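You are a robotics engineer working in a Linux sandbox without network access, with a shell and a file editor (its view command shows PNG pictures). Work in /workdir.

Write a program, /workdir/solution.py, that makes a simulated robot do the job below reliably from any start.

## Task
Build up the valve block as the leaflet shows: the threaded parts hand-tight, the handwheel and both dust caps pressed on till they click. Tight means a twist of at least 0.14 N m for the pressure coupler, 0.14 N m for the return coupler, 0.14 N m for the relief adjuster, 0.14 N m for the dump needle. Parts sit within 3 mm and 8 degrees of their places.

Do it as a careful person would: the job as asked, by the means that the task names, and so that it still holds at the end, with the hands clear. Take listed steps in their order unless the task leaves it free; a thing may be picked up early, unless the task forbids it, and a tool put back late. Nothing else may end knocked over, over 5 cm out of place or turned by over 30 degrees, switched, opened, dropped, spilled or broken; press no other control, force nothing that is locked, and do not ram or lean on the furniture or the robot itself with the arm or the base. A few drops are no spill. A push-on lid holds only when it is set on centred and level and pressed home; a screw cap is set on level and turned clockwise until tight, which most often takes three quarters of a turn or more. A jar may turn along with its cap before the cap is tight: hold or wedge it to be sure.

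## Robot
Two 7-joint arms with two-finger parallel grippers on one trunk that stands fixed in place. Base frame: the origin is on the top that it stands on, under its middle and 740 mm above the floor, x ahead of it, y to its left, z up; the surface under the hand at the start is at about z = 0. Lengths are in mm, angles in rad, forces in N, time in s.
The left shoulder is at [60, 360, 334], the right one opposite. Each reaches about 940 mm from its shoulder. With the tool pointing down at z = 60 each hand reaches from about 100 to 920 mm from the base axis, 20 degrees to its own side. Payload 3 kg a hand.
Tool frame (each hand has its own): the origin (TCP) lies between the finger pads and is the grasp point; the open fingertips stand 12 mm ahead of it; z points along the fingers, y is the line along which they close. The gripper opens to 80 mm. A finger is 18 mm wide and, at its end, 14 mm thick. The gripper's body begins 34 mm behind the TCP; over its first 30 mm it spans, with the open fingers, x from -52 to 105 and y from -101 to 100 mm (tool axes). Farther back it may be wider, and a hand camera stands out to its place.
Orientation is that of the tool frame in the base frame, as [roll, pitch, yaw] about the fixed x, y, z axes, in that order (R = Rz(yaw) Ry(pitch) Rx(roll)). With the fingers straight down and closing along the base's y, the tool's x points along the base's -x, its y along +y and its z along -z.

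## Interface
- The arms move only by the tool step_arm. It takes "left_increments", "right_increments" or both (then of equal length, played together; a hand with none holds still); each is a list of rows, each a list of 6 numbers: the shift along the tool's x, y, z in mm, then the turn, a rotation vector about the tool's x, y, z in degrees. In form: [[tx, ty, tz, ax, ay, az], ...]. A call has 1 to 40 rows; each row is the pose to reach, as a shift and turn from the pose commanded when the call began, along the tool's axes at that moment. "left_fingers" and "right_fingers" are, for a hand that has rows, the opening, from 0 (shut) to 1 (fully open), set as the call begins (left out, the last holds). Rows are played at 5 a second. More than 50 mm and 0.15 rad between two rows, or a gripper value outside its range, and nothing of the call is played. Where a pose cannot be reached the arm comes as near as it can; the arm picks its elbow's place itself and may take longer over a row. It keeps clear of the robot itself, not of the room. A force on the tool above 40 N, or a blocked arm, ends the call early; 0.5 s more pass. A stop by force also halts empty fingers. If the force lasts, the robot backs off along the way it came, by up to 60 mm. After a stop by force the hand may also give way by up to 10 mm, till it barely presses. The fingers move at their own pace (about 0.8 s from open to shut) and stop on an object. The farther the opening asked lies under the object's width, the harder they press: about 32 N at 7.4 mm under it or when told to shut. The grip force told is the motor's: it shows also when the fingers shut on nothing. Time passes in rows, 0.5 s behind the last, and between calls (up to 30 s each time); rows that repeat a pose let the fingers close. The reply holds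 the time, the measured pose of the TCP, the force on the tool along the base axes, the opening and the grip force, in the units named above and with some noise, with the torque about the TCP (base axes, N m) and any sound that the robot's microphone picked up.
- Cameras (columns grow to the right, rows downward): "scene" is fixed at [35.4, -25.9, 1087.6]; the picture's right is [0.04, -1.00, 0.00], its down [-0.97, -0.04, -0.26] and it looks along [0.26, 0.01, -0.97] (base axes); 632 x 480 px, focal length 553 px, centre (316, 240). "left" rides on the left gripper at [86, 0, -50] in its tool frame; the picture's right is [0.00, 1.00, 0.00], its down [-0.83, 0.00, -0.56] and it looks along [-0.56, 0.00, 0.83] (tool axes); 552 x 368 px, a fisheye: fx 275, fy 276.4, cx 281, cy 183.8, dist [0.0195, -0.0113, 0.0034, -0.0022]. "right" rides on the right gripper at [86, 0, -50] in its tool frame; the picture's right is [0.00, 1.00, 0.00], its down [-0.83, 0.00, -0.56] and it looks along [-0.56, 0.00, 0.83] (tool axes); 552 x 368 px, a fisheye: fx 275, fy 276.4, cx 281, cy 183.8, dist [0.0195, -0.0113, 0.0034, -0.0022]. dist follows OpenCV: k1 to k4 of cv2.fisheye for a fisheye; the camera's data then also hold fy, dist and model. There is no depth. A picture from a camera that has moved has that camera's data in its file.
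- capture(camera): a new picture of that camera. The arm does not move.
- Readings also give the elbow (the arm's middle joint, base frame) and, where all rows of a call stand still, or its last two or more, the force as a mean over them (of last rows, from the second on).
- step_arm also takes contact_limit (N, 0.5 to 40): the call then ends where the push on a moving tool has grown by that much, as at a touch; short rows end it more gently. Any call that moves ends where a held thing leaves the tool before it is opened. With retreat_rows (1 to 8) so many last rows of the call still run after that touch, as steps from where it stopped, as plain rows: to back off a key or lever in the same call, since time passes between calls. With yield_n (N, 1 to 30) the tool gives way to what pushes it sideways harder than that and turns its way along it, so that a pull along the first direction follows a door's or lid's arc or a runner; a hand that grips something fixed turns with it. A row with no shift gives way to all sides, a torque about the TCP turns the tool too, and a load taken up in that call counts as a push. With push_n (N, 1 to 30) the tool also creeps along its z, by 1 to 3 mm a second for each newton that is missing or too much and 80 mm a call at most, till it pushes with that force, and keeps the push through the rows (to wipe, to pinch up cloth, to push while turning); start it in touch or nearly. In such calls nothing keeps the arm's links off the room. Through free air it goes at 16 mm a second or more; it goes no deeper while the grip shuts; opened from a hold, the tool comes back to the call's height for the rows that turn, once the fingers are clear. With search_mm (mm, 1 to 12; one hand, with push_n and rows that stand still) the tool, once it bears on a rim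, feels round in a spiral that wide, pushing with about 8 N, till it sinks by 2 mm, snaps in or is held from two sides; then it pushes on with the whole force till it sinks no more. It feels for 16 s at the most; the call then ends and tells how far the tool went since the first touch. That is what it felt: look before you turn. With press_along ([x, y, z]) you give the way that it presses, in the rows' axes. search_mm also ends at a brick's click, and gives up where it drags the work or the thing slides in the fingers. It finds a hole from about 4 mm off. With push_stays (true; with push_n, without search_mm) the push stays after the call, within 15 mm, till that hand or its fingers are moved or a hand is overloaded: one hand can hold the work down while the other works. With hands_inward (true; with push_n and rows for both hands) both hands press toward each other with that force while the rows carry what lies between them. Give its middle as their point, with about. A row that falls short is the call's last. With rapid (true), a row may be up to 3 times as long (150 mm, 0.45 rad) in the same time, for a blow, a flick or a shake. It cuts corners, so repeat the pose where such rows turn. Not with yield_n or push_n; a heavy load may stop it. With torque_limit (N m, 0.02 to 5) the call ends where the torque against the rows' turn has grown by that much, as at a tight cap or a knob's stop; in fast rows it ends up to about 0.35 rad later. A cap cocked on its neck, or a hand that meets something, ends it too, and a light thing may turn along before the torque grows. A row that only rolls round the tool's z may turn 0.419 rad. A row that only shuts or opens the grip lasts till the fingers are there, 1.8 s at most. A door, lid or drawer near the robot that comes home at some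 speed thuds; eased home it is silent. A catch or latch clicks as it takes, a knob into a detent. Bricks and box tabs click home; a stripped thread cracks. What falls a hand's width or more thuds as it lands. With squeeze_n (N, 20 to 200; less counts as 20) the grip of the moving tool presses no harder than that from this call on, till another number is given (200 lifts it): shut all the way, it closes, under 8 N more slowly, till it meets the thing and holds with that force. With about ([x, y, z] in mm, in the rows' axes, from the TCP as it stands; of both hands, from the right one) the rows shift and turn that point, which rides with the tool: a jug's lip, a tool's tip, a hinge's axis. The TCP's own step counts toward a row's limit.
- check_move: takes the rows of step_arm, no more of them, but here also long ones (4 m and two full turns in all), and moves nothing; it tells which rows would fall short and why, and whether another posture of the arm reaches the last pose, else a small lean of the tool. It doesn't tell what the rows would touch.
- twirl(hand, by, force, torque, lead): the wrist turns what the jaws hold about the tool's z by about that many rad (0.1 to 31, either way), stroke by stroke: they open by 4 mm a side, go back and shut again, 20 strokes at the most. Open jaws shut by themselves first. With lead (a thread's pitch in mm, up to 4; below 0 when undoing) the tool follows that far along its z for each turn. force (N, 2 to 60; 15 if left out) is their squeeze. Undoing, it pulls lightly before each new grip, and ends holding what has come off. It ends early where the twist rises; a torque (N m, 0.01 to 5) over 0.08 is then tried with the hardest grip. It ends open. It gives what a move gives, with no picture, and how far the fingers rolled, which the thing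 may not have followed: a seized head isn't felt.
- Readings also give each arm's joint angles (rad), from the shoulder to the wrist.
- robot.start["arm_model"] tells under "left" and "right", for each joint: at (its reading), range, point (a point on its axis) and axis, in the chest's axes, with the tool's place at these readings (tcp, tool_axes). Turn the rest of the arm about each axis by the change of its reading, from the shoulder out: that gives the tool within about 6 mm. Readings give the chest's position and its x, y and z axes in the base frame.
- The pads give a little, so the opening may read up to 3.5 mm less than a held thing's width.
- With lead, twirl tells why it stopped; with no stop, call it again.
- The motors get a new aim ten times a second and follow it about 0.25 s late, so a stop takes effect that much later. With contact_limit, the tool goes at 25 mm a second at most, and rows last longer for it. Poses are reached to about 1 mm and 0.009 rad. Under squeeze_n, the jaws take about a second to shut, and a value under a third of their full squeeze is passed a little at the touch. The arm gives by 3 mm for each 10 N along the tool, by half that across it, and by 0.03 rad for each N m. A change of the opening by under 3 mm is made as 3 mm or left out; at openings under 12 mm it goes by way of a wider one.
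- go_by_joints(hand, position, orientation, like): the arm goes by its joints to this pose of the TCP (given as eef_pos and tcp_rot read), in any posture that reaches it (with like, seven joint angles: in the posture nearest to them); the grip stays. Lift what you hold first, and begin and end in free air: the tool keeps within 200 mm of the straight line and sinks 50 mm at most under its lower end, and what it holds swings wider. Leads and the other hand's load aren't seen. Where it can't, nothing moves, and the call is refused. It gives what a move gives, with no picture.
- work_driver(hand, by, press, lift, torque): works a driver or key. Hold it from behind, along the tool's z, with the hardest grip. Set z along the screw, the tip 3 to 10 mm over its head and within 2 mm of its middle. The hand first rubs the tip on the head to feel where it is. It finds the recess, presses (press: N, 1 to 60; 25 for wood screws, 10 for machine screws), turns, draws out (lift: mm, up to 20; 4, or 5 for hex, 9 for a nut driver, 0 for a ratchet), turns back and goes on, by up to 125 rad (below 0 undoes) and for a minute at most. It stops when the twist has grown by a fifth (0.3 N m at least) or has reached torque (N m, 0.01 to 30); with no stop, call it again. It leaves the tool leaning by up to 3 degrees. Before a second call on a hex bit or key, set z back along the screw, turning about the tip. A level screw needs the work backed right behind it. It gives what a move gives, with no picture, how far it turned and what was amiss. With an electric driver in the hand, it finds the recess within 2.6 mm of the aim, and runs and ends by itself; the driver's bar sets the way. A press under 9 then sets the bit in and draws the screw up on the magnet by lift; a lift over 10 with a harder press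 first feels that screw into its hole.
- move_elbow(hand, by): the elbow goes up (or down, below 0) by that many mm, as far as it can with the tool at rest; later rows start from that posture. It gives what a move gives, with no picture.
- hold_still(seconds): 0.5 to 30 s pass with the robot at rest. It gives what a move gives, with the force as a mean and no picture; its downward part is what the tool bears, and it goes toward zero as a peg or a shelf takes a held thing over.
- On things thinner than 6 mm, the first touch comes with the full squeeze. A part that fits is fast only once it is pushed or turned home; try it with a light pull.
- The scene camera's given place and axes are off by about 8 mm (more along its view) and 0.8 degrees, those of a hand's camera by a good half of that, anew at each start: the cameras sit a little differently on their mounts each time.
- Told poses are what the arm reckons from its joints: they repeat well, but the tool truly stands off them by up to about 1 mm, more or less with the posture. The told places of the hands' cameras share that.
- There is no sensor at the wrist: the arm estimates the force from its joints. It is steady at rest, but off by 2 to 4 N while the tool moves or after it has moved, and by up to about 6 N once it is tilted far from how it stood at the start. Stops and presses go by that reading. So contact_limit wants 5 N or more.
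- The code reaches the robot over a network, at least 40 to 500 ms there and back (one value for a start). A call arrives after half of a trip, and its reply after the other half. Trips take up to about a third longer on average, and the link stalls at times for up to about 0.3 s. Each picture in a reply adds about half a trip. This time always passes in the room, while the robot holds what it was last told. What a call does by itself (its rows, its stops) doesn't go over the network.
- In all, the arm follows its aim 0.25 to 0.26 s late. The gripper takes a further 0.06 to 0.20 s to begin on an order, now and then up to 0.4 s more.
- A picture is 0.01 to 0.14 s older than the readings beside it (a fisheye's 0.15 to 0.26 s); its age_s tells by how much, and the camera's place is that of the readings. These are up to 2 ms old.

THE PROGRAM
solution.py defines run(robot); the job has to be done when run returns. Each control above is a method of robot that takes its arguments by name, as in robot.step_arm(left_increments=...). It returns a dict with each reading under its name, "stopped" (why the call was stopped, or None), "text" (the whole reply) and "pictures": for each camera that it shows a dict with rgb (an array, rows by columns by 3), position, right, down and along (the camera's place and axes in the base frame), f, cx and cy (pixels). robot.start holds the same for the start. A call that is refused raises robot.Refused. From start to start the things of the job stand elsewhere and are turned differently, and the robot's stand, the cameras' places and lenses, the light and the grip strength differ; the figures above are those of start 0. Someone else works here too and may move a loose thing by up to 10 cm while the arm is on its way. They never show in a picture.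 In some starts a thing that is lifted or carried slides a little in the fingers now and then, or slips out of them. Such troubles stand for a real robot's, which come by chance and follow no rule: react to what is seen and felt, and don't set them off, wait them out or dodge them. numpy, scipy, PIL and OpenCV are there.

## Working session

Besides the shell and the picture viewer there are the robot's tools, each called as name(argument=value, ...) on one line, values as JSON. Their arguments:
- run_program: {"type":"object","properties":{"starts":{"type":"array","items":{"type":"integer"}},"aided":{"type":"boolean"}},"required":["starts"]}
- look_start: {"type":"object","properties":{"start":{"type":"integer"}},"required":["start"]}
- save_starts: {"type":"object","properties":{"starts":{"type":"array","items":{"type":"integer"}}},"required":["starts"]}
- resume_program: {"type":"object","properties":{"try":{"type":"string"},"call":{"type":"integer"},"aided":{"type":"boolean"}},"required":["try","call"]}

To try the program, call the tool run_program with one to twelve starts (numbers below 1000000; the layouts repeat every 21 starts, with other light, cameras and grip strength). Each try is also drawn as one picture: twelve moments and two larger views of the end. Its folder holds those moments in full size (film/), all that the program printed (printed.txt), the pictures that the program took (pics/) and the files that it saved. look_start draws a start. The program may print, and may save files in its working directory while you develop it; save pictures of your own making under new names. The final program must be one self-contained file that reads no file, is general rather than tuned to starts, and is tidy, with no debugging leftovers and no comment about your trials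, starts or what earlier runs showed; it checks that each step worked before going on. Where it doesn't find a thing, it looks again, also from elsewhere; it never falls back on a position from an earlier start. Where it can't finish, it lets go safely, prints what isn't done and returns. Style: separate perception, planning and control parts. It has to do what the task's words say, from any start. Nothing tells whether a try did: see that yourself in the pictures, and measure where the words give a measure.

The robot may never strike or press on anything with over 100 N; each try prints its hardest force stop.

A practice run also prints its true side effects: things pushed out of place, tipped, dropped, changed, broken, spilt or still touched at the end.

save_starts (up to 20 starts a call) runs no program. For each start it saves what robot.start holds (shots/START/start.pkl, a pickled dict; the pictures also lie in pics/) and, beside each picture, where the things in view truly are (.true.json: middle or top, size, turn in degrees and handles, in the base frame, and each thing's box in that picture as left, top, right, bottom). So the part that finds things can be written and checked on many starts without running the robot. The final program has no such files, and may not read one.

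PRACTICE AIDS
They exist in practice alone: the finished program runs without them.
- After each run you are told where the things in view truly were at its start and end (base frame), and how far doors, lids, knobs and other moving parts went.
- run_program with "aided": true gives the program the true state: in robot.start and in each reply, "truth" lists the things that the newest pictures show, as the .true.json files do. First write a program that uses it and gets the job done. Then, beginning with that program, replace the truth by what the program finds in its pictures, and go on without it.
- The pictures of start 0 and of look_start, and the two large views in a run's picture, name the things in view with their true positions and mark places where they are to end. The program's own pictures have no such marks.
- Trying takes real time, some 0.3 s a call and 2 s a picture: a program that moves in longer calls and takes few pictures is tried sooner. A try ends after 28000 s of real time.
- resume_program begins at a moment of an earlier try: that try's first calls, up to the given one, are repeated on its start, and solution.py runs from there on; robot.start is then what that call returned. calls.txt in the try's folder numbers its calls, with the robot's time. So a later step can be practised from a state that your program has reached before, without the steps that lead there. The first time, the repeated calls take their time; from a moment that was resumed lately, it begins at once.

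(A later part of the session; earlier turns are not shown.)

```bash
cd /workdir && cat src/30_match.py
```

```text
# ======================================================================================
# Perception: the parts
# ======================================================================================

MATERIALS = {                                # typical tints, their spread, how often it looks like its background
    "steel": ((-0.05, -0.01, 0.2), (0.08, 0.05, 0.45), 0.25),
    "dull steel": ((-0.3, -0.04, -0.2), (0.3, 0.06, 0.4), 0.6),
    "coil": ((-0.06, 0.0, -0.05), (0.08, 0.05, 0.5), 0.3),
    "black": ((-0.04, 0.0, -0.5), (0.1, 0.05, 0.6), 0.05),
    "brass": ((0.13, -0.55, 0.05), (0.14, 0.17, 0.45), 0.05),
    "dull brass": ((-0.2, -0.53, -0.45), (0.3, 0.14, 0.35), 0.1),
    "red": ((1.0, -0.07, -0.2), (0.25, 0.07, 0.45), 0.05),
    "blue": ((-0.47, 0.52, 0.1), (0.2, 0.1, 0.35), 0.05),
    "yellow": ((0.16, -1.2, 0.3), (0.09, 0.28, 0.3), 0.05)}
LAYERS = tuple(MATERIALS) + ("upright edges", "slanting edges", "plain")
GREYS, METALS = 4, (LAYERS.index("steel"), LAYERS.index("brass"))     # a metal is dull where it mirrors the bench
CLEAR_MATCH, FAINT_MATCH = 0.22, 0.13
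EDGE_WORTH = 2.5                             # a length of edge counts as much as a strip of surface this wide


def tints(rgb):
    """Log ratios of red and of blue to green, and the log brightness."""
    red, green, blue = np.moveaxis(np.log(rgb + 14), -1, 0)
    return np.stack([red - green, blue - green, (red + green + blue) / 3], -1)


def likelihood(deviation, spread):
    """The log density of deviations from a typical tint, with tails longer than a bell's."""
    spread = np.array(spread, np.float32)
    return -4 * np.log1p(np.square(deviation) @ spread ** -2 / 5) - np.log(spread).sum()


@lru_cache(maxsize=2000)
def sketch(kind, polar, distance):
    """What shows of a part, in its own frame, from a place at this angle to its axis, over its x.

    Returns points on its surface with their normals, materials and areas, and its edges with their lengths.
    """
    solids = [cylinder(level(0, 0), band[1] * (1.05 if index == kind.hexagon else 1), section[0], section[1])
              for index, (band, section) in enumerate(zip(kind.bands, kind.sections()))]
    side, middle = turn("y", polar), kind.height / 2 * UP
    eye, step = middle + distance * side[:, 2], np.sqrt(kind.radius * (kind.height + kind.radius) / 110)
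    span = step * np.arange(0.5 - 44 // step, 44 // step)
    rays = unit(middle + grid(span, span, (0,)) @ side.T - eye)
    depth, band = first_hit(solids, eye, rays)
    points, band = (eye + rays * np.minimum(depth, 1e4)[:, None])[band >= 0], band[band >= 0]
    radius = np.hypot(points[:, 0], points[:, 1])
    flat = radius < np.array([solid.rounding for solid in solids])[band] - 0.01
    normals = np.where(flat[:, None], UP * np.sign(eye[2] - points[:, 2:]), unit(points * (1, 1, 0)))
    materials = np.array([LAYERS.index((*entry, kind.finish)[2]) for entry in kind.bands])[band]
    edges = []
    for end, spot in zip((0, kind.height), kind.spots):
        if spot:
            materials[flat & (radius < spot[0]) & (np.abs(points[:, 2] - end) < 0.1)] = LAYERS.index(spot[1])
            edges.append(ring(spot[0], end, step=step))
    for solid in solids:
        low, high = solid.pose.p[2] + np.array([-1, 1]) * solid.half[2]
        edges += [ring(solid.rounding, z, step=step) for z in (low, high)]
        if eye[0] > solid.rounding * 1.5:
            x = solid.rounding ** 2 / eye[0]
            y = np.sqrt(solid.rounding ** 2 - x * x)
            edges += [line((x, side, low), (x, side, high), step) for side in (-y, y)]
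    edges = np.vstack(edges)
    edges = edges[in_sight([solid.grown(-0.15) for solid in solids], eye, edges[:, :3], 0)]
    lengths = step * np.linalg.norm(np.cross(edges[:, 3:], unit(eye - edges[:, :3])), axis=1)
    return np.c_[points, normals], materials, step ** 2, edges, lengths


class Clues:
    """What each pixel of a view says for or against each material, and where it shows edges.

    All that is known to be there is background; what stands before it and differs from it is a clue.
    """

    def __init__(self, view, bench, robot):
        self.view, self.solids, self.unclaimed = view, bench.fixed() + robot, view.open.copy()
        tint = tints(view.rgb)
        faces, busy, printed = self._faces(bench, robot)
        mat = tint[(faces == 0) & (view.open > 0)]
        tint[..., 2] -= np.median(mat[:, 2] if len(mat) > 500 else tint[..., 2])
        layers = [likelihood(tint - np.float32(typical), spread) for typical, spread, _ in MATERIALS.values()]
        vivid = np.max(layers[GREYS:], 0) > np.max(layers[:GREYS], 0) + 2
        plain = likelihood(tint - self._background(tint, faces, vivid), (0.06, 0.03, 0.12))
        plain = np.maximum(plain, np.max(layers, 0) - 3)
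        for index, (_, _, alike) in enumerate(MATERIALS.values()):
            odds = np.log(alike + (1 - alike) * np.exp(np.minimum(layers[index] - plain, 5))) / 3
            layers[index] = np.where(busy if index < GREYS else printed, np.minimum(odds, 0), odds)
        layers += [edges * ~busy for edges in self._edges(tint)] + [~busy]
        self.layers = np.vstack([np.uint8(128.5 + 127 * np.clip(layer * view.open, -1, 1)) for layer in layers])

    def _faces(self, bench, robot):
        """Numbers the known face that each pixel shows; marks where none is plain, and where there is print."""
        height, width = self.view.open.shape
        rays = self.view.rays(grid(np.arange(0.5, height, 2), np.arange(0.5, width, 2))[:, ::-1])
        eye, bodies = self.view.camera.p, bench.bodies()
        depth, which = first_hit(bodies + [s.grown(1.5) for s in self.solids[len(bodies):]], eye, rays)
        floor = -eye[2] / np.minimum(rays[:, 2], -1e-3)
        which[depth > floor] = -1
        points = eye + rays * np.minimum(depth, floor)[:, None]
        beyond = distance_to([bench.mat()], points) > 0
        faces = np.where((which >= len(bodies)) | beyond, 99, 0)
        for index, body in enumerate(bodies):
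            outward = np.abs(body.pose.inverse().apply(points[which == index])) - body.half
            faces[which == index] = 1 + 3 * index + outward.argmax(1)
        faces[distance_to(bench.holes(), points) < 0] = 99
        printed = beyond | (distance_to(bench.prints(), points) < 0)
        faces, printed = (cv2.resize(np.uint8(mask).reshape(height // 2, -1), (width, height), interpolation=0)
                          for mask in (faces, printed))
        highest, lowest = cv2.dilate(faces, np.ones((7, 7))), cv2.erode(faces, np.ones((7, 7)))
        return faces, (highest != lowest) | (highest == 99), printed > 0

    def _background(self, tint, faces, vivid):
        usual = np.zeros((100, 3), np.float32)
        for face in np.unique(faces):
            usual[face] = np.median(tint[faces == face], 0)
        rest = (tint - usual[faces])[::4, ::4]
        unknown = (vivid | (faces == 99) | (self.view.open == 0))[::4, ::4]
        rest[unknown] = RANDOM.choice((-1, 1), (unknown.sum(), 1)) * 0.3
        window = int(np.clip(2000 / self.view.camera.p[2], 5, 14)) * 2 + 1
        rest = cv2.medianBlur(np.uint8(np.clip(128.5 + 128 * rest, 0, 255)), window)
        return usual[faces] + cv2.resize(np.float32(rest), faces.shape[::-1]) / 128 - 1

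    @staticmethod
    def _edges(tint):
        """The edges' strength, from 0 to 1 as against those near by, times the cosine and sine of twice their angle."""
        tint = cv2.GaussianBlur(tint * np.float32((1, 1, 1.3)), (0, 0), 0.6)
        gx, gy = (cv2.Scharr(tint, -1, *order) for order in ((1, 0), (0, 1)))
        upright, slanting = (gx * gx - gy * gy).sum(-1), 2 * (gx * gy).sum(-1)
        strength = np.sqrt(np.hypot(upright, slanting)) + 1e-6
        rival = np.maximum(cv2.dilate(strength, np.ones((5, 5))), cv2.dilate(strength, np.ones((11, 11))) / 2)
        scale = strength * np.hypot(rival, 4 * np.median(strength))
        return upright / scale, slanting / scale

    def read(self, pixels, layers):
        """The clues, from -1 to 1, in these layers at these pixels."""
        height = len(self.unclaimed)
        rows = np.minimum(np.maximum(pixels[..., 1], 0), height - 1) + np.float32(layers * height)
        columns = np.ascontiguousarray(np.broadcast_to(pixels[..., 0], rows.shape))
        if not rows.size:
            return rows
        return (cv2.remap(self.layers, columns, rows, cv2.INTER_LINEAR, borderValue=128).reshape(rows.shape) - np.float32(128)) / 127

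    def shows(self, points, size=0.0):
        """Which of these points, that lie within so far of the first, could give a clue."""
        solids = in_line(self.solids, self.view.camera.p, points[0], size) if size else self.solids[:4]
        shown = sample(self.unclaimed, self.view.project(points)) > 0.5
        shown[shown] = in_sight(solids, self.view.camera.p, points[shown])
        return shown

    def claim(self, item):
        """Takes the pixels of a part out of the search for others."""
        for bottom, top, radius in item.kind.sections():
            rims = item.pose.apply(np.r_[ring(radius + 1.5, bottom - 1), ring(radius + 1.5, top + 1)][:, :3])
            if self.view.sees(rims, in_line(self.solids, self.view.camera.p, item.centre, item.kind.size)).any():
                cv2.fillConvexPoly(self.unclaimed, cv2.convexHull(np.int32(self.view.project(rims) + 0.5)), 0)
        self.layers.reshape(len(LAYERS), *self.unclaimed.shape)[:, self.unclaimed == 0] = 128

    def probes(self, item):
        """The points of a part that could give a clue, from its centre, with the layer to read and the weight of each."""
        camera, centre = self.view.camera, item.centre
        eye = (camera.p - centre) @ item.pose.R
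        distance = np.linalg.norm(eye)
        surface, layers, area, edges, lengths = sketch(item.kind, 3 * round(angle_between(eye, UP) / 3),
                                                       round(1.25 ** round(np.log(distance) / np.log(1.25))))
        pose = item.pose @ level(0, 0, 0, np.degrees(np.arctan2(eye[1], eye[0])))
        points, normals = pose.apply(surface[:, :3]), surface[:, 3:] @ pose.R.T
        rays = unit(points - camera.p)
        layers = layers + (np.isin(layers, METALS) & (rays[:, 2] < 2 * (rays * normals).sum(1) * normals[:, 2]))
        x, y = trace(self.view, camera.inverse() @ pose, edges)[1].T
        points = np.vstack([points] + [pose.apply(edges[:, :3])] * 2)
        layers = np.r_[layers, np.repeat([len(MATERIALS), len(MATERIALS) + 1], len(edges))]
        weights = np.r_[np.full(len(surface), area), EDGE_WORTH * np.r_[lengths * (x * x - y * y), lengths * 2 * x * y]]
        worth = np.r_[np.full(len(surface), area), EDGE_WORTH / 2 * np.r_[lengths, lengths]]
        shown, nearness = self.shows(np.r_[[centre], points], item.kind.size)[1:], min(1.0, 200 / distance)
        worth *= np.maximum(self.read(self.view.project(points), LAYERS.index("plain")), np.where((GREYS <= layers) & (layers < len(MATERIALS)), 1, 0.2))
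        return points[shown] - centre, layers[shown], weights[shown] * nearness, worth[shown].sum() * nearness


def in_line(solids, eye, point, size):
    """Those of the solids that may hide something within so far of a point from the eye."""
    centres = np.array([solid.pose.p for solid in solids]) - eye
    aside = np.linalg.norm(np.cross(centres, unit(point - eye)), axis=1)
    near = aside < size + np.linalg.norm([solid.half for solid in solids], axis=1)
    return [solid for solid, is_near in zip(solids, near) if is_near]


def fit_part(clues, item, freedoms, schedule):
    """Move a part to where the clues speak most for it.

    A freedom is a shift and a turn about its centre; the schedule holds the sizes of the steps along
    them, and how many are tried to each side.
    """
    for size, count in schedule:
        steps = size * grid(*[range(-count, count + 1)] * len(freedoms)) @ np.array(freedoms, float)
        turns = Rotation.from_rotvec(steps[:, 3:], degrees=True).as_matrix()
        support, most, centre = np.zeros(len(steps)), 100.0, item.centre
        for clue in clues:
            points, layers, weights, worth = clue.probes(item)
            camera = clue.view.camera
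            local = np.float32(camera.R.T @ turns) @ np.float32(points.T)
            local += np.float32((centre + steps[:, :3] - camera.p) @ camera.R)[..., None]
            support += clue.read(clue.view.lens(local.transpose(0, 2, 1)), layers) @ np.float32(weights)
            most += worth
        best = np.argmax(support - 1e-3 * np.abs(steps).sum(1))
        pose = Pose(centre + steps[best, :3], turns[best]) @ item.pose.shifted(-centre)
        item = Item(item.kind, pose, support[best], support[best] / most)
    return item


SLIDE = ((1, 0, 0, 0, 0, 0), (0, 1, 0, 0, 0, 0))
LIFT = ((0, 0, 1, 0, 0, 0),)
SPIN = ((0, 0, 0, 0, 0, 3),)


def agreement(clues, bench, points):
    """For each material, and each of these points, how far the views agree that it shows over that point."""
    floor, result = bench.floor(points), 0
    for height in (8, 18, 30):
        places = points * (1, 1, 0) + np.outer(floor + height, UP)
        total, count = np.zeros((len(MATERIALS), len(points))), np.ones(len(points))
        for clue in clues:
            near = np.flatnonzero(np.linalg.norm(places - clue.view.camera.p, axis=1) < 480)
            near = near[clue.shows(places[near])]
            total[:, near] += np.sqrt(np.maximum(clue.read(clue.view.project(places[near]), np.arange(len(MATERIALS))[:, None]), 0))
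            count[near] += 1
        result = np.maximum(result, total / count)
    return result


def identify(clues, bench, point, kinds):
    """The best fit of each of these kinds to what is seen near a point, however it stands or lies there."""
    spots = point + grid((0, -12, 12), (0, -12, 12), (bench.floor(point[None])[0] + 20,))
    clues = sorted(clues, key=lambda clue: np.linalg.norm(clue.view.camera.p - point) / (clue.shows(spots, 20).mean() + 0.01))[:4]
    floors = np.unique(bench.floor(spots).round())

    def best_of(kind, ways):
        rough = [fit_part(clues[:3], Item(kind, kind.resting(point + floor * UP, *way)), SLIDE, ((4, 4),))
                 for way in ways for floor in floors]
        return max((fit_part(clues, item, SLIDE + SPIN * item.lies, ((2, 2), (0.8, 1), (0.4, 1)))
                    for item in sorted(rough, key=lambda item: -item.support)[:2]), key=lambda item: item.support)

    fits = [best_of(kind, [(0, 0)]) for kind in kinds]
    if max(fits, key=lambda item: item.support).match < 0.65:
        fits += [best_of(kind, [(yaw, 90 + kind.lean) for yaw in range(0, 360 - 180 * kind.reversible, 30)]) for kind in kinds]
    return sorted(fits, key=lambda item: -item.support)


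def claim(clues, item):
    for clue in clues:
        clue.claim(item)


def refit(clues, item):
    """A part that rests on something, fitted anew near its known pose."""
    return fit_part(clues, item, SLIDE + SPIN * item.lies, ((1.5, 2), (0.6, 1), (0.3, 1)))


def fit_held(clue, item, tool):
    """A part between the fingers, which may have slid down or swung there."""
    swing = np.r_[np.cross(np.radians(1.5) * tool.R[:, 1], item.centre - tool.p), 1.5 * tool.R[:, 1]]
    return fit_part([clue], item, LIFT + (swing,), ((1.5, 4), (0.6, 1), (0.3, 1)))


def review(clues, bench):
    """Claims the clues of all known parts, and forgets the loose ones that are plainly gone."""
    for item in bench.fitted:
        claim(clues, item)
    for item in sorted(bench.loose, key=lambda item: -item.kind.size):
        fit = refit(clues, item)
        if fit.match < 0 and -fit.support > item.kind.radius * item.kind.height / 8:
            bench.loose.remove(item)
        else:
            claim(clues, item)


def discover(clues, bench, low, high):
    """Adds to the loose parts those between these corners that account for clues which nothing has claimed."""
    xs, ys = np.arange(low[0], high[0], 4), np.arange(low[1], high[1], 4)
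    points, around = grid(xs, ys, (0,)), grid(*[range(-16, 17, 4)] * 2, (0,))
    heat = ndimage.gaussian_filter(agreement(clues, bench, points).max(0).reshape(len(xs), len(ys)), 0.8)
    peaks = np.flatnonzero((heat == ndimage.maximum_filter(heat, 7)) & (heat > 0.12))
    doubtful = []
    for point in points[peaks[np.argsort(-heat.flat[peaks])]]:
        if not bench.missing():
            break
        local = ndimage.gaussian_filter(agreement(clues, bench, point + around).reshape(-1, 9, 9), (0, 0.8, 0.8))
        strengths = dict(zip(MATERIALS, local.max((1, 2))))
        kinds = [kind for kind in bench.unfitted() if strengths[kind.finish] > 0.4 * local.max()]
        if kinds and local[:, 3:6, 3:6].max() > 0.12:
            item = identify(clues, bench, point, kinds)[0]
            if item.match > CLEAR_MATCH:
                bench.loose.append(item)
                claim(clues, item)
            elif item.match > FAINT_MATCH:
                doubtful.append(item)
    for item in sorted(doubtful, key=lambda item: -item.match):
        if item.kind in bench.missing() and refit(clues, item).match > FAINT_MATCH:
            bench.loose.append(item)
            claim(clues, item)
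```

```bash
cd /workdir && cat src/40_kin.py src/45_plan.py
```

```text
# ======================================================================================
# Planning: the robot's body
# ======================================================================================

def rod(start, end, radius, count):
    """A row of spheres, each as x, y, z, radius."""
    return np.c_[np.linspace(start, end, count), np.full(count, radius)]


LINK_A = (0, 0, 0, 82.5, -82.5, 0, 88)       # modified Denavit-Hartenberg figures of an arm
LINK_D = (0, 0, 316, 0, 384, 0, 0)
LINK_TWIST = (0, -90, 90, 90, -90, 90, 90)
JOINT_SIGN = {"left": (-1, 1, -1, -1, -1, -1, -1), "right": (1, 1, 1, -1, 1, -1, 1)}
JOINT_ZERO = (0, 0, 0, 0, 0, np.pi, 0)
TOOL_LENGTH = 207.0
LINK_SPHERES = (
    np.r_[rod((0, -75, 0), (0, -30, 0), 58, 2), rod((0, -15, -65), (0, 0, -170), 58, 3)],
    np.r_[rod((0, 0, 30), (0, 0, 75), 58, 2), rod((0, -65, 15), (0, -170, 0), 58, 3)],
    np.r_[rod((0, 0, -110), (30, 10, -50), 58, 2), rod((82, 20, 0), (82, 60, 0), 55, 2)],
    np.r_[rod((0, 0, 20), (0, 0, 60), 55, 2), rod((-50, 50, 10), (-82, 95, 0), 58, 2)],
    np.r_[rod((0, 0, -230), (0, 35, -185), 56, 2), rod((0, 75, -145), (0, 95, -55), 36, 4),
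          rod((0, 45, 0), (0, 80, 0), 52, 2)],
    np.r_[[(0, 0, 0, 50)], rod((85, -10, 0), (85, 38, 0), 48, 2)],
    rod((0, 0, 45), (0, 0, 72), 47, 2),
)
HAND_SPHERES = np.r_[
    rod((0, -86, -50), (0, 86, -50), 17, 11), rod((0, -80, -68), (0, 80, -68), 24, 8),
    rod((0, -78, -88), (0, 78, -88), 25, 7), rod((-38, 0, -57), (-38, 0, -74), 19, 2),
    rod((0, -65, -130), (0, 65, -130), 28, 2), rod((35, 0, -92), (72, 0, -74), 9, 4),
    rod((93, -7, -62), (93, 7, -62), 20, 2)]
FINGER_SPHERES = np.r_[grid((-5, 0, 5), (4, 10), (8, 2), (4,)), grid((-3, 3), (7,), (-5,), (7,)),
                       [(0, 14, -14, 10), (0, 18, -27, 11)]]
PAD_X, PAD_Z = (-8.5, 8.5), (-5.0, 11.0)     # where the pads bear, in the tool frame
CAMERA = Pose(np.array([86.0, 0.0, -50.0]), turn("y", -34) @ turn("z", 90))
ARM_MARGIN, HAND_MARGIN = 8.0, 3.0
OWN_BODY_MARGIN = 22.0                       # the arms refuse to come much nearer to the robot itself


def gripper_spheres(width):
    """The hand and its fingers at this opening, in the tool frame."""
    finger = FINGER_SPHERES + (0, width / 2, 0, 0)
    return np.r_[HAND_SPHERES + (0, 0, 0, HAND_MARGIN), finger, finger * (1, -1, 1, 1)]


class Chain:
    """Kinematics of one arm, for many postures at once."""

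    def __init__(self, hand, start):
        model = start["arm_model"][hand]
        self.sign = np.array(JOINT_SIGN[hand])
        self.low, self.high = np.array(model["range"]).T
        self.shoulder = np.array(model["point"][0]) + start["chest position"]
        self.twists = [turn("x", twist) for twist in LINK_TWIST]
        self.tool_turn = np.eye(3)
        self.tool_turn = self.frames([model["at"]])[1][0, 7].T @ nearest_rotation(np.array(model["tool_axes"]).T)

    def frames(self, postures):
        """Origins and axes of the seven links and of the tool."""
        angles = np.asarray(postures, float) * self.sign + JOINT_ZERO
        count = len(angles)
        origins, axes = np.empty((count, 8, 3)), np.empty((count, 8, 3, 3))
        p, R = np.tile(self.shoulder, (count, 1)), np.tile(np.eye(3), (count, 1, 1))
        for j in range(7):
            R = (R.reshape(-1, 3) @ self.twists[j]).reshape(-1, 3, 3)
            p = p + LINK_A[j] * R[..., 0] + LINK_D[j] * R[..., 2]
            c, s = np.cos(angles[:, j, None]), np.sin(angles[:, j, None])
            R = np.stack([c * R[..., 0] + s * R[..., 1], c * R[..., 1] - s * R[..., 0], R[..., 2]], -1)
            origins[:, j], axes[:, j] = p, R
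        origins[:, 7], axes[:, 7] = p + TOOL_LENGTH * R[..., 2], R @ self.tool_turn
        return origins, axes

    def tool(self, posture):
        origins, axes = self.frames([posture])
        return Pose(origins[0, 7], axes[0, 7])

    def spheres(self, postures, tool_spheres):
        """Centres (per posture), radii and link numbers of the spheres that cover arm and tool."""
        origins, axes = self.frames(postures)
        groups = [s + (0, 0, 0, ARM_MARGIN) for s in LINK_SPHERES] + [tool_spheres]
        centres = [origins[:, j, None] + s[:, :3] @ axes[:, j].transpose(0, 2, 1) for j, s in enumerate(groups)]
        links = np.concatenate([np.full(len(s), j) for j, s in enumerate(groups)])
        return np.concatenate(centres, 1), np.concatenate(groups)[:, 3], links

    def room(self, postures):
        """How far the joint nearest to its end is from it."""
        return np.minimum(postures - self.low, self.high - postures).min(-1)

    def solve(self, p, R, seeds, steps=40, centring=0.3):
        """Postures near the seeds that bring the tool to these poses, and which of them do."""
        q = np.array(seeds, float)
        low, high = self.low + 0.03, self.high - 0.03
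        for step in range(steps):
            origins, axes = self.frames(q)
            miss = np.c_[(p - origins[:, 7]) / 300,
                         Rotation.from_matrix(R @ axes[:, 7].transpose(0, 2, 1)).as_rotvec()]
            pivots = axes[:, :7, :, 2] * self.sign[:, None]
            jacobian = np.concatenate([np.cross(pivots, origins[:, 7:] - origins[:, :7]) / 300, pivots], 2)
            urge = np.clip(low + 0.5 - q, 0, None) - np.clip(q - high + 0.5, 0, None)
            urge *= centring * (step < steps - 6)
            free = np.ones_like(q)
            for _ in range(2):
                jt = jacobian * free[..., None]
                j = jt.transpose(0, 2, 1)
                pull = np.linalg.solve(j @ jt + 1e-3 * np.eye(6), miss[..., None] - j @ urge[..., None])
                change = urge * free + (jt @ pull)[..., 0]
                free *= ~(((q <= low) & (change < 0)) | ((q >= high) & (change > 0)))
            change *= np.minimum(1, 0.5 / (np.abs(change).max(1, keepdims=True) + 1e-9))
            q = np.clip(q + change, low, high)
        return q, np.linalg.norm(miss, axis=1) < 0.003

    def seeds(self, points):
        """Random postures that face these points roughly, elbow up."""
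        towards = np.asarray(points) - self.shoulder
        count = len(towards)
        q = RANDOM.uniform((-0.7, -0.3, -0.7, 1.8, -2.6, -0.2, -3.3), (0.7, 0.8, 0.7, 2.9, 2.6, 1.3, 1.8), (count, 7))
        q[:, 0] += self.sign[0] * np.arctan2(towards[:, 1], towards[:, 0])
        q[:, 4] *= RANDOM.choice([0.2, 1.0], count)
        return np.clip(q, self.low + 0.1, self.high - 0.1)


def foot_solids(shoulder):
    """The fixed foot of an arm."""
    foot = level(shoulder[0], shoulder[1])
    return [cylinder(foot, 73, 0, 45), cylinder(foot, 66, 0, 90), cylinder(foot, 59, 0, 145),
            box(foot, (-155, -97, 0), (25, 97, 16), 25), box(foot, (-145, -76, 0), (10, 76, 80), 25),
            box(foot, (-105, -62, 0), (0, 62, 120), 25)]


def mast_solids():
    """The camera mast between the arms."""
    foot = level(8, 0)
    return [cylinder(foot, 52, 0, 52), cylinder(foot, 40, 0, 100), box(foot, (-105, -28, 96), (72, 28, 117)),
            cylinder(Pose(foot.p + 117 * UP, turn("y", -13)), 18, 0, 900)]


class Space:
    """Where one arm may be: clear of the bench, the solids, the other arm and itself."""

    def __init__(self, chain, tool_spheres, solids, other_arm):
        self.chain, self.tool_spheres, self.solids, self.other_arm = chain, tool_spheres, solids, other_arm

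    def tool_gaps(self, p, R):
        """How far each of the tool's spheres is from everything, for each of these tool poses."""
        return self._gaps(p[:, None] + self.tool_spheres[:, :3] @ R.transpose(0, 2, 1), self.tool_spheres[:, 3])

    def clearance(self, postures, tool=True):
        """The smallest gap in each posture; without `tool`, its gaps to the solids are left out."""
        centres, radii, links = self.chain.spheres(postures, self.tool_spheres)
        outer, wrist, inner = links >= 2, links >= 4, links <= 1
        checked = outer & (tool | (links < 7))
        forearm = np.flatnonzero(links == 4)[:5]
        other, other_radii = self.other_arm
        return np.min([
            self._gaps(centres[:, checked], radii[checked]).min(1),
            self._between(centres[:, wrist], radii[wrist], centres[:, inner], radii[inner] + 12),
            self._between(centres[:, links == 7], radii[links == 7], centres[:, forearm], radii[forearm] - 20),
            self._between(centres[:, outer], radii[outer], other[None], other_radii + OWN_BODY_MARGIN)], 0)

    def _gaps(self, centres, radii):
        """Gaps of these spheres; those over 40 mm count as 40."""
        gaps = np.minimum(np.minimum(centres[..., 0] + 330, 1000 - np.abs(centres[..., 1])), centres[..., 2])
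        gaps, flat = np.minimum(gaps - radii, 40).ravel(), centres.reshape(-1, 3)
        radii = np.broadcast_to(radii, centres.shape[:-1]).ravel()
        x, y, z = np.ascontiguousarray(flat.T)
        for solid in self.solids:
            extent, middle = np.abs(solid.pose.R) @ solid.half + 40, solid.pose.p
            near = np.flatnonzero(np.abs(z - middle[2]) - radii < extent[2])
            near = near[(np.abs(x[near] - middle[0]) - radii[near] < extent[0])
                        & (np.abs(y[near] - middle[1]) - radii[near] < extent[1])]
            if len(near):
                gaps[near] = np.minimum(gaps[near], distance_to([solid], flat[near]) - radii[near])
        return gaps.reshape(centres.shape[:-1])

    @staticmethod
    def _between(a, a_radii, b, b_radii):
        squares = (a * a).sum(-1)[:, :, None] + (b * b).sum(-1)[:, None] - 2 * a @ b.transpose(0, 2, 1)
        return (np.sqrt(np.maximum(squares, 0)) - a_radii[:, None] - b_radii).min((1, 2))

    def route(self, start, goal, margin):
        """Postures from start to goal with straight, clear joint moves between them, or None."""
        ends = np.array([start, goal])
        end_gaps = np.minimum(self.clearance(ends) - 1, margin)

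        def needed(postures):
            away = np.abs(postures[:, None] - ends).max(-1)
            return np.minimum((end_gaps + 40 * away).min(1), margin)

        def clear(a, b):
            postures = np.linspace(a, b, int(np.abs(b - a).max() / 0.035) + 2)
            return (self.clearance(postures) >= needed(postures)).all()

        if clear(start, goal):
            return [goal]
        for count, spread in ((150, 0.35), (400, 0.7)):
            along = np.clip(RANDOM.uniform(-0.3, 1.3, (count, 1)), 0, 1)
            nodes = start + along * (goal - start) + RANDOM.normal(0, spread, (count, 7)) * RANDOM.random((count, 1))
            nodes = np.clip(nodes, self.chain.low + 0.06, self.chain.high - 0.06)
            nodes = np.r_[ends, nodes[self.clearance(nodes) >= needed(nodes)]]
            cost = np.linalg.norm((nodes[:, None] - nodes) * (1, 1.3, 1, 1, 0.6, 0.6, 0.4), axis=2) + 0.2
            checked = set()
            for _ in range(120):
                before = dijkstra(cost, indices=0, return_predecessors=True)[1]
                if before[1] < 0:
                    break
                path = [1]
                while path[0] != 0:
                    path.insert(0, before[path[0]])
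                for a, b in zip(path, path[1:]):
                    if (a, b) not in checked and not clear(nodes[a], nodes[b]):
                        cost[a, b] = cost[b, a] = 0
                        break
                    checked.add((a, b))
                else:
                    return list(nodes[path[1:]])
        return None




# ======================================================================================
# Planning: viewpoints, grasps and the ways to them
# ======================================================================================

PARKED = np.array([-1.0, -0.3, 0.0, 1.9, 0.0, 1.5, 0.0])
YAWS = np.arange(-180, 180, 15)
WRIST_SPHERE = (0, 0, -200, 66)
RELEASE_GAP = 14.0                           # how much the fingers open to let go
STROKES = (120, 60)                          # these bring the pads back onto a hexagon's flats


def other(hand):
    return HANDS[1 - HANDS.index(hand)]


def lowest(pose, spheres):
    return (pose.apply(spheres[:, :3])[:, 2] - spheres[:, 3]).min()


def part_spheres(item):
    """Spheres that fill a part."""
    inset = min(item.kind.radius, item.kind.height / 2) * 0.8
    heights = np.linspace(inset, item.kind.height - inset, 2 + item.kind.height // 14)
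    return np.c_[item.pose.apply(np.outer(heights, UP)), item.kind.radius_at(heights)]


def way_out(goal, direction, rise):
    """Tool poses from the goal outward, till the tool has risen so far and is over all loose parts."""
    rise = max(rise, LOOSE_HEIGHT + 2 - lowest(goal, np.r_[gripper_spheres(40), [WRIST_SPHERE]]))
    return [goal.shifted(direction * share * rise / direction[2]) for share in (0, 0.12, 0.3, 0.5, 0.75, 1)]


@dataclass
class Reach:
    """A way to a piece of work: by the joints to a posture in free air, then straight to the goal."""
    hand: str
    posture: np.ndarray
    path: list                               # tool poses, from the goal out to free air
    cost: float

    @property
    def goal(self):
        return self.path[0]

    @property
    def hover(self):
        return self.path[-1]


@dataclass
class Grasp:
    """Tool poses that hold a part in the same way, and differ by a turn about its axis."""
    part: Item
    tools: list
    width: float
    opening: float
    cost: float


@dataclass
class Target:
    """A pose for a held part, and how far the hand is to rise from there."""
    pose: Pose
    rise: float
    cost: float


@dataclass
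class Transfer:
    grasp: Grasp
    pick: Reach
    targets: list


def bearing(kind, in_hand):
    """The radius of the band that the pads would meet, and over what length they would bear on it."""
    heights = np.arange(0.5, kind.height)
    x, _, z = in_hand.apply(np.outer(heights, UP)).T
    radii = kind.radius_at(heights)
    beyond = np.max([PAD_X[0] - x, x - PAD_X[1], PAD_Z[0] - z, z - PAD_Z[1]], 0)
    if beyond.min() > 0:
        return 0.0, 0
    radius = radii[beyond < 2.5].max()
    return radius, int(((beyond <= 0) & (radii > radius - 0.9)).sum())


def aligned(tool, held, foot):
    """The tool pose near this one at which a held part stands upright with its foot at this point."""
    R = Rotation.from_rotvec(np.cross(tool.R @ held.pose.z, UP)).as_matrix() @ tool.R
    return Pose(foot - R @ held.pose.p, R)


def grasps(item, floor):
    """The ways to take a part that stands or lies on a floor of this height."""
    kind, lying = item.kind, item.lies
    axis = item.pose.z if lying else UP
    styles = []
    if lying:
        for yaw, pitch, height in grid((0, 180), (-25, -15, 0, 15, 30, 45), np.arange(6, kind.height + 5, 4)):
            R = turn("z", np.degrees(np.arctan2(axis[1], axis[0])) + yaw) @ turn("y", pitch) @ DOWN
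            styles.append((item.pose.apply(height * UP), R, 0, abs(pitch) / 60 + abs(height - kind.grip) / 30))
    else:
        heights = np.array([0, 4, 8, 11, -5]) + kind.grip
        for pitch, height, aside in grid((0, 15, -15, 25, -25, 35, 45, 55), heights, (0, 3.5, -3.5, 6, -6)):
            point = item.centre + (height - kind.height / 2) * UP
            cost = abs(pitch) / 15 + abs(height - kind.grip) / 5 + abs(aside) / 3
            styles.append((point, turn("y", pitch) @ DOWN, aside, cost))
    found = []
    for point, R, aside, cost in styles:
        tool = Pose(point - aside * R[:, 0], R)
        tool = tool.shifted(max(0, floor + 1.8 - lowest(tool, FINGER_SPHERES)) * UP)
        radius, length = bearing(kind, tool.inverse() @ item.pose)
        if length >= 5:
            middle = Pose(item.centre, np.eye(3))
            tools = [middle @ level(0, 0, 0, yaw) @ middle.inverse() @ tool for yaw in ([0] if lying else YAWS)]
            found += [Grasp(item, tools, 2 * radius, 2.3 * radius + gap, cost + max(0, 12 - length) / 3 + extra)
                      for gap, extra in ((16, 0), (7, 2.5))]
    return found


class Planner:
    """Works out where the arms are to go; it moves nothing."""

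    def __init__(self, rig, bench):
        self.rig, self.bench = rig, bench

    def space(self, hand, opening, without=None, other_posture=PARKED):
        centres, radii, _ = self.rig.chains[other(hand)].spheres([other_posture], gripper_spheres(80))
        solids = self.rig.mast + [solid.grown(OWN_BODY_MARGIN) for solid in self.rig.feet]
        return Space(self.rig.chains[hand], gripper_spheres(opening), solids + self.bench.obstacles(without),
                     (centres[0], radii))

    def airspace(self, hand, opening=80, held=None, other_posture=PARKED):
        """The space for long moves, which keeps over loose parts whether they are known or not."""
        space = self.space(hand, opening, None, other_posture)
        space.solids.append(box(level(0, 0), (-500, -1500, -10), (1500, 1500, LOOSE_HEIGHT - 16)))
        if held:
            space.tool_spheres = np.r_[space.tool_spheres, part_spheres(held)]
        return space

    def crowding(self, hand, postures):
        """How far the wrist comes within a hand's breadth of the other arm's column, where moves get refused."""
        centres, radii, links = self.rig.chains[hand].spheres(postures, gripper_spheres(0))
        gaps = np.linalg.norm(centres[:, links >= 4, :2] - self.rig.chains[other(hand)].shoulder[:2], axis=-1) - radii[links >= 4]
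        return np.maximum(170 - gaps.min(1), 0)

    def effort(self, hand, postures):
        """What it costs to go to these postures and to work in them."""
        chain, moved = self.rig.chains[hand], np.abs(self.rig.posture(other(hand)) - PARKED).max() > 0.3
        shunned = sum(np.abs(postures - posture).max(1) < 0.4 for posture in self.rig.refused[hand])
        return (0.2 * np.linalg.norm(postures - self.rig.posture(hand), axis=1) + 0.3 * moved + 4 * shunned
                + self.crowding(hand, postures) / 40
                + 5 * np.clip(0.35 - chain.room(postures), 0, 1) + 3 * np.clip(np.abs(postures[:, 4]) - 1.5, 0, 0.6))

    def reach(self, hand, space, paths, costs=0.0, seeds=6):
        """The best of these paths, which have equally many tool poses, that the arm can follow."""
        if not paths:
            return None
        chain = space.chain
        p, R = np.array([[pose.p for pose in path] for path in paths]), np.array([[pose.R for pose in path] for path in paths])
        gaps = space.tool_gaps(p.reshape(-1, 3), R.reshape(-1, 3, 3)).reshape(len(paths), p.shape[1], -1).min(1)
        cost = costs + 0.15 * (np.clip(1 - gaps / 9, 0, 1) ** 2).sum(1) + np.abs(p[:, 0, 1] - chain.shoulder[1]) / 900
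        clear = np.flatnonzero(gaps.min(1) > 0)
        clear = clear[np.argsort(cost[clear])][:30]
        if not len(clear):
            return None
        seeds = max(seeds, 24 // len(clear))
        which = np.repeat(clear, seeds)
        postures, cost = chain.seeds(p[which, 0]), cost[which]
        postures[::seeds] = self.rig.posture(hand)
        strain = np.zeros(len(which))
        for index in range(p.shape[1]):
            before = postures
            postures, good = chain.solve(p[which, index], R[which, index], before, *((8, 0.0) if index else ()))
            good &= (chain.room(postures) > 0.06) & ((np.abs(postures - before).max(1) < 0.5) | (index == 0))
            which, postures, cost, strain = which[good], postures[good], cost[good], strain[good]
            gap = space.clearance(postures, tool=False) if len(which) else strain
            strain = np.maximum(strain, 0.06 * np.clip(20 - gap, 0, 20) + self.effort(hand, postures))
            which, postures, cost, strain = which[gap > 0], postures[gap > 0], cost[gap > 0], strain[gap > 0]
            if not len(which):
                return None
        best = np.argmin(cost + strain)
        return Reach(hand, postures[best], paths[which[best]], (cost + strain)[best])

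    def viewpoints(self, points, distance, times, most, hands=HANDS):
        """Poses from which each point is seen so many times, from differing sides and about so far."""
        options = [option for hand in hands for option in self._camera_places(hand, points, distance, 90 + 8 * most)]
        if not options:
            return []
        cameras = [option.goal @ CAMERA for option in options]
        eyes = np.array([camera.p for camera in cameras])[:, None]
        local = np.array([camera.inverse().apply(points) for camera in cameras])
        across, downward = (np.degrees(np.arctan2(local[..., axis], local[..., 2])) for axis in (0, 1))
        quality = np.clip(3.2 - 2 * np.linalg.norm(local, axis=-1) / distance, 0, 1)
        quality *= (np.abs(across) < 46) & (np.abs(downward - 5) < 26)
        quality *= in_sight(self.rig.outline() + (self.bench.obstacles() if self.bench.leaflet else []), eyes, points)
        directions, costs = unit(points - eyes), np.array([option.cost for option in options])
        wanting, chosen = np.full(len(points), float(times)), []
        while len(chosen) < most:
            gains = np.minimum(quality, wanting).sum(1)
            best = np.argmax(gains / (3 + costs))
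            if gains[best] < 0.05 * len(points) / most:
                break
            chosen.append(options[best])
            wanting = np.maximum(wanting - quality[best], 0)
            novelty = np.minimum(np.linalg.norm(directions - directions[best], axis=-1) / 0.7, 1)
            quality = quality * np.where(quality[best] > 0, novelty, 1)
            costs = costs + [0.5 * (option.hand != options[best].hand) * (len(chosen) == 1) for option in options]
        return self._tour(chosen)

    def _camera_places(self, hand, points, distance, count):
        targets = points[RANDOM.integers(len(points), size=count)]
        azimuth, elevation = RANDOM.uniform(-180, 180, count), RANDOM.uniform(40, 88, count)
        R = turn("z", azimuth + RANDOM.normal(0, 12, count)) @ turn("y", np.clip(elevation - 62, -12, 25)) @ DOWN
        p = targets - distance * (turn("z", azimuth) @ turn("y", elevation))[:, :, 0] - R @ CAMERA.p
        p[:, 2] = np.maximum(p[:, 2], LOOSE_HEIGHT + 20)
        space, which = self.airspace(hand), np.tile(np.arange(count), 2)
        seeds = space.chain.seeds(p[which])
        seeds[:, 4] = np.clip(seeds[:, 4], -0.5, 0.5)
        postures, good = space.chain.solve(p[which], R[which], seeds)
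        good &= (space.chain.room(postures) > 0.12) & (space.clearance(postures) > 14) & (np.abs(postures[:, 4]) < 1.8)
        costs = self.effort(hand, postures) + np.abs(p[which, 1] - space.chain.shoulder[1]) / 400
        return [Reach(hand, postures[i], [Pose(p[which[i]], R[which[i]])], costs[i]) for i in np.flatnonzero(good)]

    def _tour(self, reaches):
        """The reaches hand by hand, each time the nearest next."""
        tour = []
        for hand in sorted(HANDS, key=lambda hand: -np.abs(self.rig.posture(hand) - PARKED).max()):
            left, posture = [reach for reach in reaches if reach.hand == hand], self.rig.posture(hand)
            while left:
                tour.append(left.pop(int(np.argmin([np.linalg.norm(reach.posture - posture) for reach in left]))))
                posture = tour[-1].posture
        return tour

    def picking(self, hand, item, grasp):
        """The best way for this hand to one of the grasp's tool poses, and out again with the part."""
        space, paths, costs = self.space(hand, grasp.opening, item), [], []
        gaps = space.tool_gaps(np.array([tool.p for tool in grasp.tools]), np.array([tool.R for tool in grasp.tools]))
        if gaps.min(1).max() <= 0:
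            return None
        spheres = part_spheres(item)
        rise = LOOSE_HEIGHT + 2 - lowest(level(0, 0), spheres)
        for tool in (tool for tool, gap in zip(grasp.tools, gaps.min(1)) if gap > 0):
            ways = [UP] if tool.z[2] < -0.99 else [-tool.z, UP]
            paths += [way_out(tool, way, rise) for way in ways]
            costs += [0.3 * index for index in range(len(ways))]
        shifts = np.array([[pose.p - path[0].p for pose in path[2:]] for path in paths])
        free = (distance_to(space.solids, shifts[:, :, None] + spheres[:, :3]) > spheres[:, 3] - 1).all((1, 2))
        return self.reach(hand, space, [path for path, ok in zip(paths, free) if ok], np.array(costs)[free])

    def placing(self, hand, held, width, targets):
        """The best way to bring a held part to one of the targets, turned to any yaw."""
        away = held.pose.R.T @ UP
        in_hand = held.pose @ level(0, 0, 0, np.degrees(np.arctan2(away[1] * (abs(away[0]) > 0.2), away[0])))
        paths, costs = [], []
        for target in targets:
            first = way_out(target.pose @ in_hand.inverse(), UP, target.rise)
            middle = Pose(Item(held.kind, target.pose).centre, np.eye(3))
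            for yaw in YAWS:
                spin = middle @ level(0, 0, 0, yaw) @ middle.inverse()
                paths.append([spin @ tool for tool in first])
                costs.append(target.cost + (spin @ target.pose).z[0] + np.hypot(*target.pose.z[:2]))
        return self.reach(hand, self.space(hand, width + RELEASE_GAP), paths, np.array(costs))

    def seat_targets(self, step):
        """Where a part may be let go at its port. One that drops in may be let go higher at need."""
        rise = max(self.bench.mouth(step) + 18 - step.entry, step.kind.height - step.kind.grip + 30)
        lifts = (0, 4, 8, 13) if step.fastening == "none" else (0,)
        return [Target(self.bench.seat(step, step.entry + lift), rise - lift, lift / 5) for lift in lifts]

    def free_targets(self, kind, tilt, avoid):
        """Roomy places to set a part down and take it anew, away from a place that did not serve."""
        spots = grid(range(300, 541, 30), range(-600, 601, 30), (0,))
        room = distance_to(self.rig.outline() + self.bench.obstacles(), spots + 10 * UP)
        far = np.linalg.norm(spots - self.bench.block.p, axis=1)
        cost = np.clip(110 - room, 0, None) / 20 + far / 300 + 9 * (np.linalg.norm(spots - avoid, axis=1) < 50)
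        chosen = []
        for _ in range(3):
            chosen.append(Target(kind.resting(spots[cost.argmin()] + UP, 0, tilt), LOOSE_HEIGHT, cost.min()))
            cost = cost + 9 * (np.linalg.norm(spots - spots[cost.argmin()], axis=1) < 120)
        return chosen

    def board_targets(self, kind, tilt):
        """Places near the boards' edges, where the hand can come in lower than on the bench."""
        return [Target(kind.resting(self.bench.place(board).apply((x, y, board.size[2] + 1)), 0, tilt), LOOSE_HEIGHT, 2)
                for board in (POPPET_BOARD, COUPLER_BOARD)
                for x, y in ((0, board.size[1] - 16), (0, 16 - board.size[1]))]

    def transfer(self, item, targets):
        """The best pick of a part from which the same hand can set it at one of the targets, or None."""
        best, best_cost, floor = None, np.inf, self.bench.floor(item.centre[None])[0]
        ends = [item, item.reversed()] if item.kind.reversible and item.tilt > 35 else [item]
        hands = sorted(HANDS, key=lambda hand: abs(self.rig.chains[hand].shoulder[1] - item.centre[1]))
        for grasp in sorted((grasp for end in ends for grasp in grasps(end, floor)), key=lambda grasp: grasp.cost):
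            if grasp.cost + 3 > best_cost:
                break
            for hand in hands:
                pick = self.picking(hand, item, grasp)
                if pick and grasp.cost + pick.cost < best_cost:
                    held = Item(item.kind, pick.goal.inverse() @ grasp.part.pose)
                    place = self.placing(hand, held, grasp.width, targets)
                    if place and grasp.cost + pick.cost + place.cost < best_cost:
                        best, best_cost = Transfer(grasp, pick, targets), grasp.cost + pick.cost + place.cost
        return best

    def restaging(self, item):
        """A transfer that brings a part nearer to standing upright where both hands can get at it."""
        kind, lying = item.kind, 90 + item.kind.lean
        if item.tilt < 35:
            return self.transfer(item, self.free_targets(kind, 0, item.centre))
        if item.tilt > 145:
            return self.transfer(item, self.free_targets(kind, lying, item.centre) + self.board_targets(kind, lying))
        return self.transfer(item, self.free_targets(kind, lying, item.centre))

    def turning(self, step, item):
        """A way to a threaded part in its port with room for a stroke, which ends at the path's start."""
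        opening = 2 * step.kind.radius_at(step.kind.grip - 8) * 1.16 + 10
        options = []
        for stroke in STROKES:
            tool, rise = self.bench.seat(step, step.home + step.kind.grip), step.kind.height - step.kind.grip + 40
            paths = [[tool @ Pose(0 * UP, turn("z", yaw - back) @ DOWN) for back in np.arange(stroke, 0, -10)]
                     + way_out(tool @ Pose(0 * UP, turn("z", yaw) @ DOWN), UP, rise) for yaw in range(-180, 180, 10)]
            options = [self.reach(hand, self.space(hand, opening, item), paths) for hand in HANDS]
            if any(options):
                return min(filter(None, options), key=lambda reach: reach.cost), stroke, opening
        raise Trouble(f"no room to turn the {step}")

    def pressing(self, step, item):
        """A way for the shut fingertips onto the top of a part that is to be pressed home."""
        tool = self.bench.seat(step, step.home + step.kind.height + 12)
        paths = [way_out(tool @ Pose(0 * UP, turn("z", yaw) @ DOWN), UP, 45) for yaw in YAWS]
        options = [self.reach(hand, self.space(hand, 0, item), paths) for hand in HANDS]
        if not any(options):
            raise Trouble(f"no room to press the {step}")
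        return min(filter(None, options), key=lambda reach: reach.cost)
```

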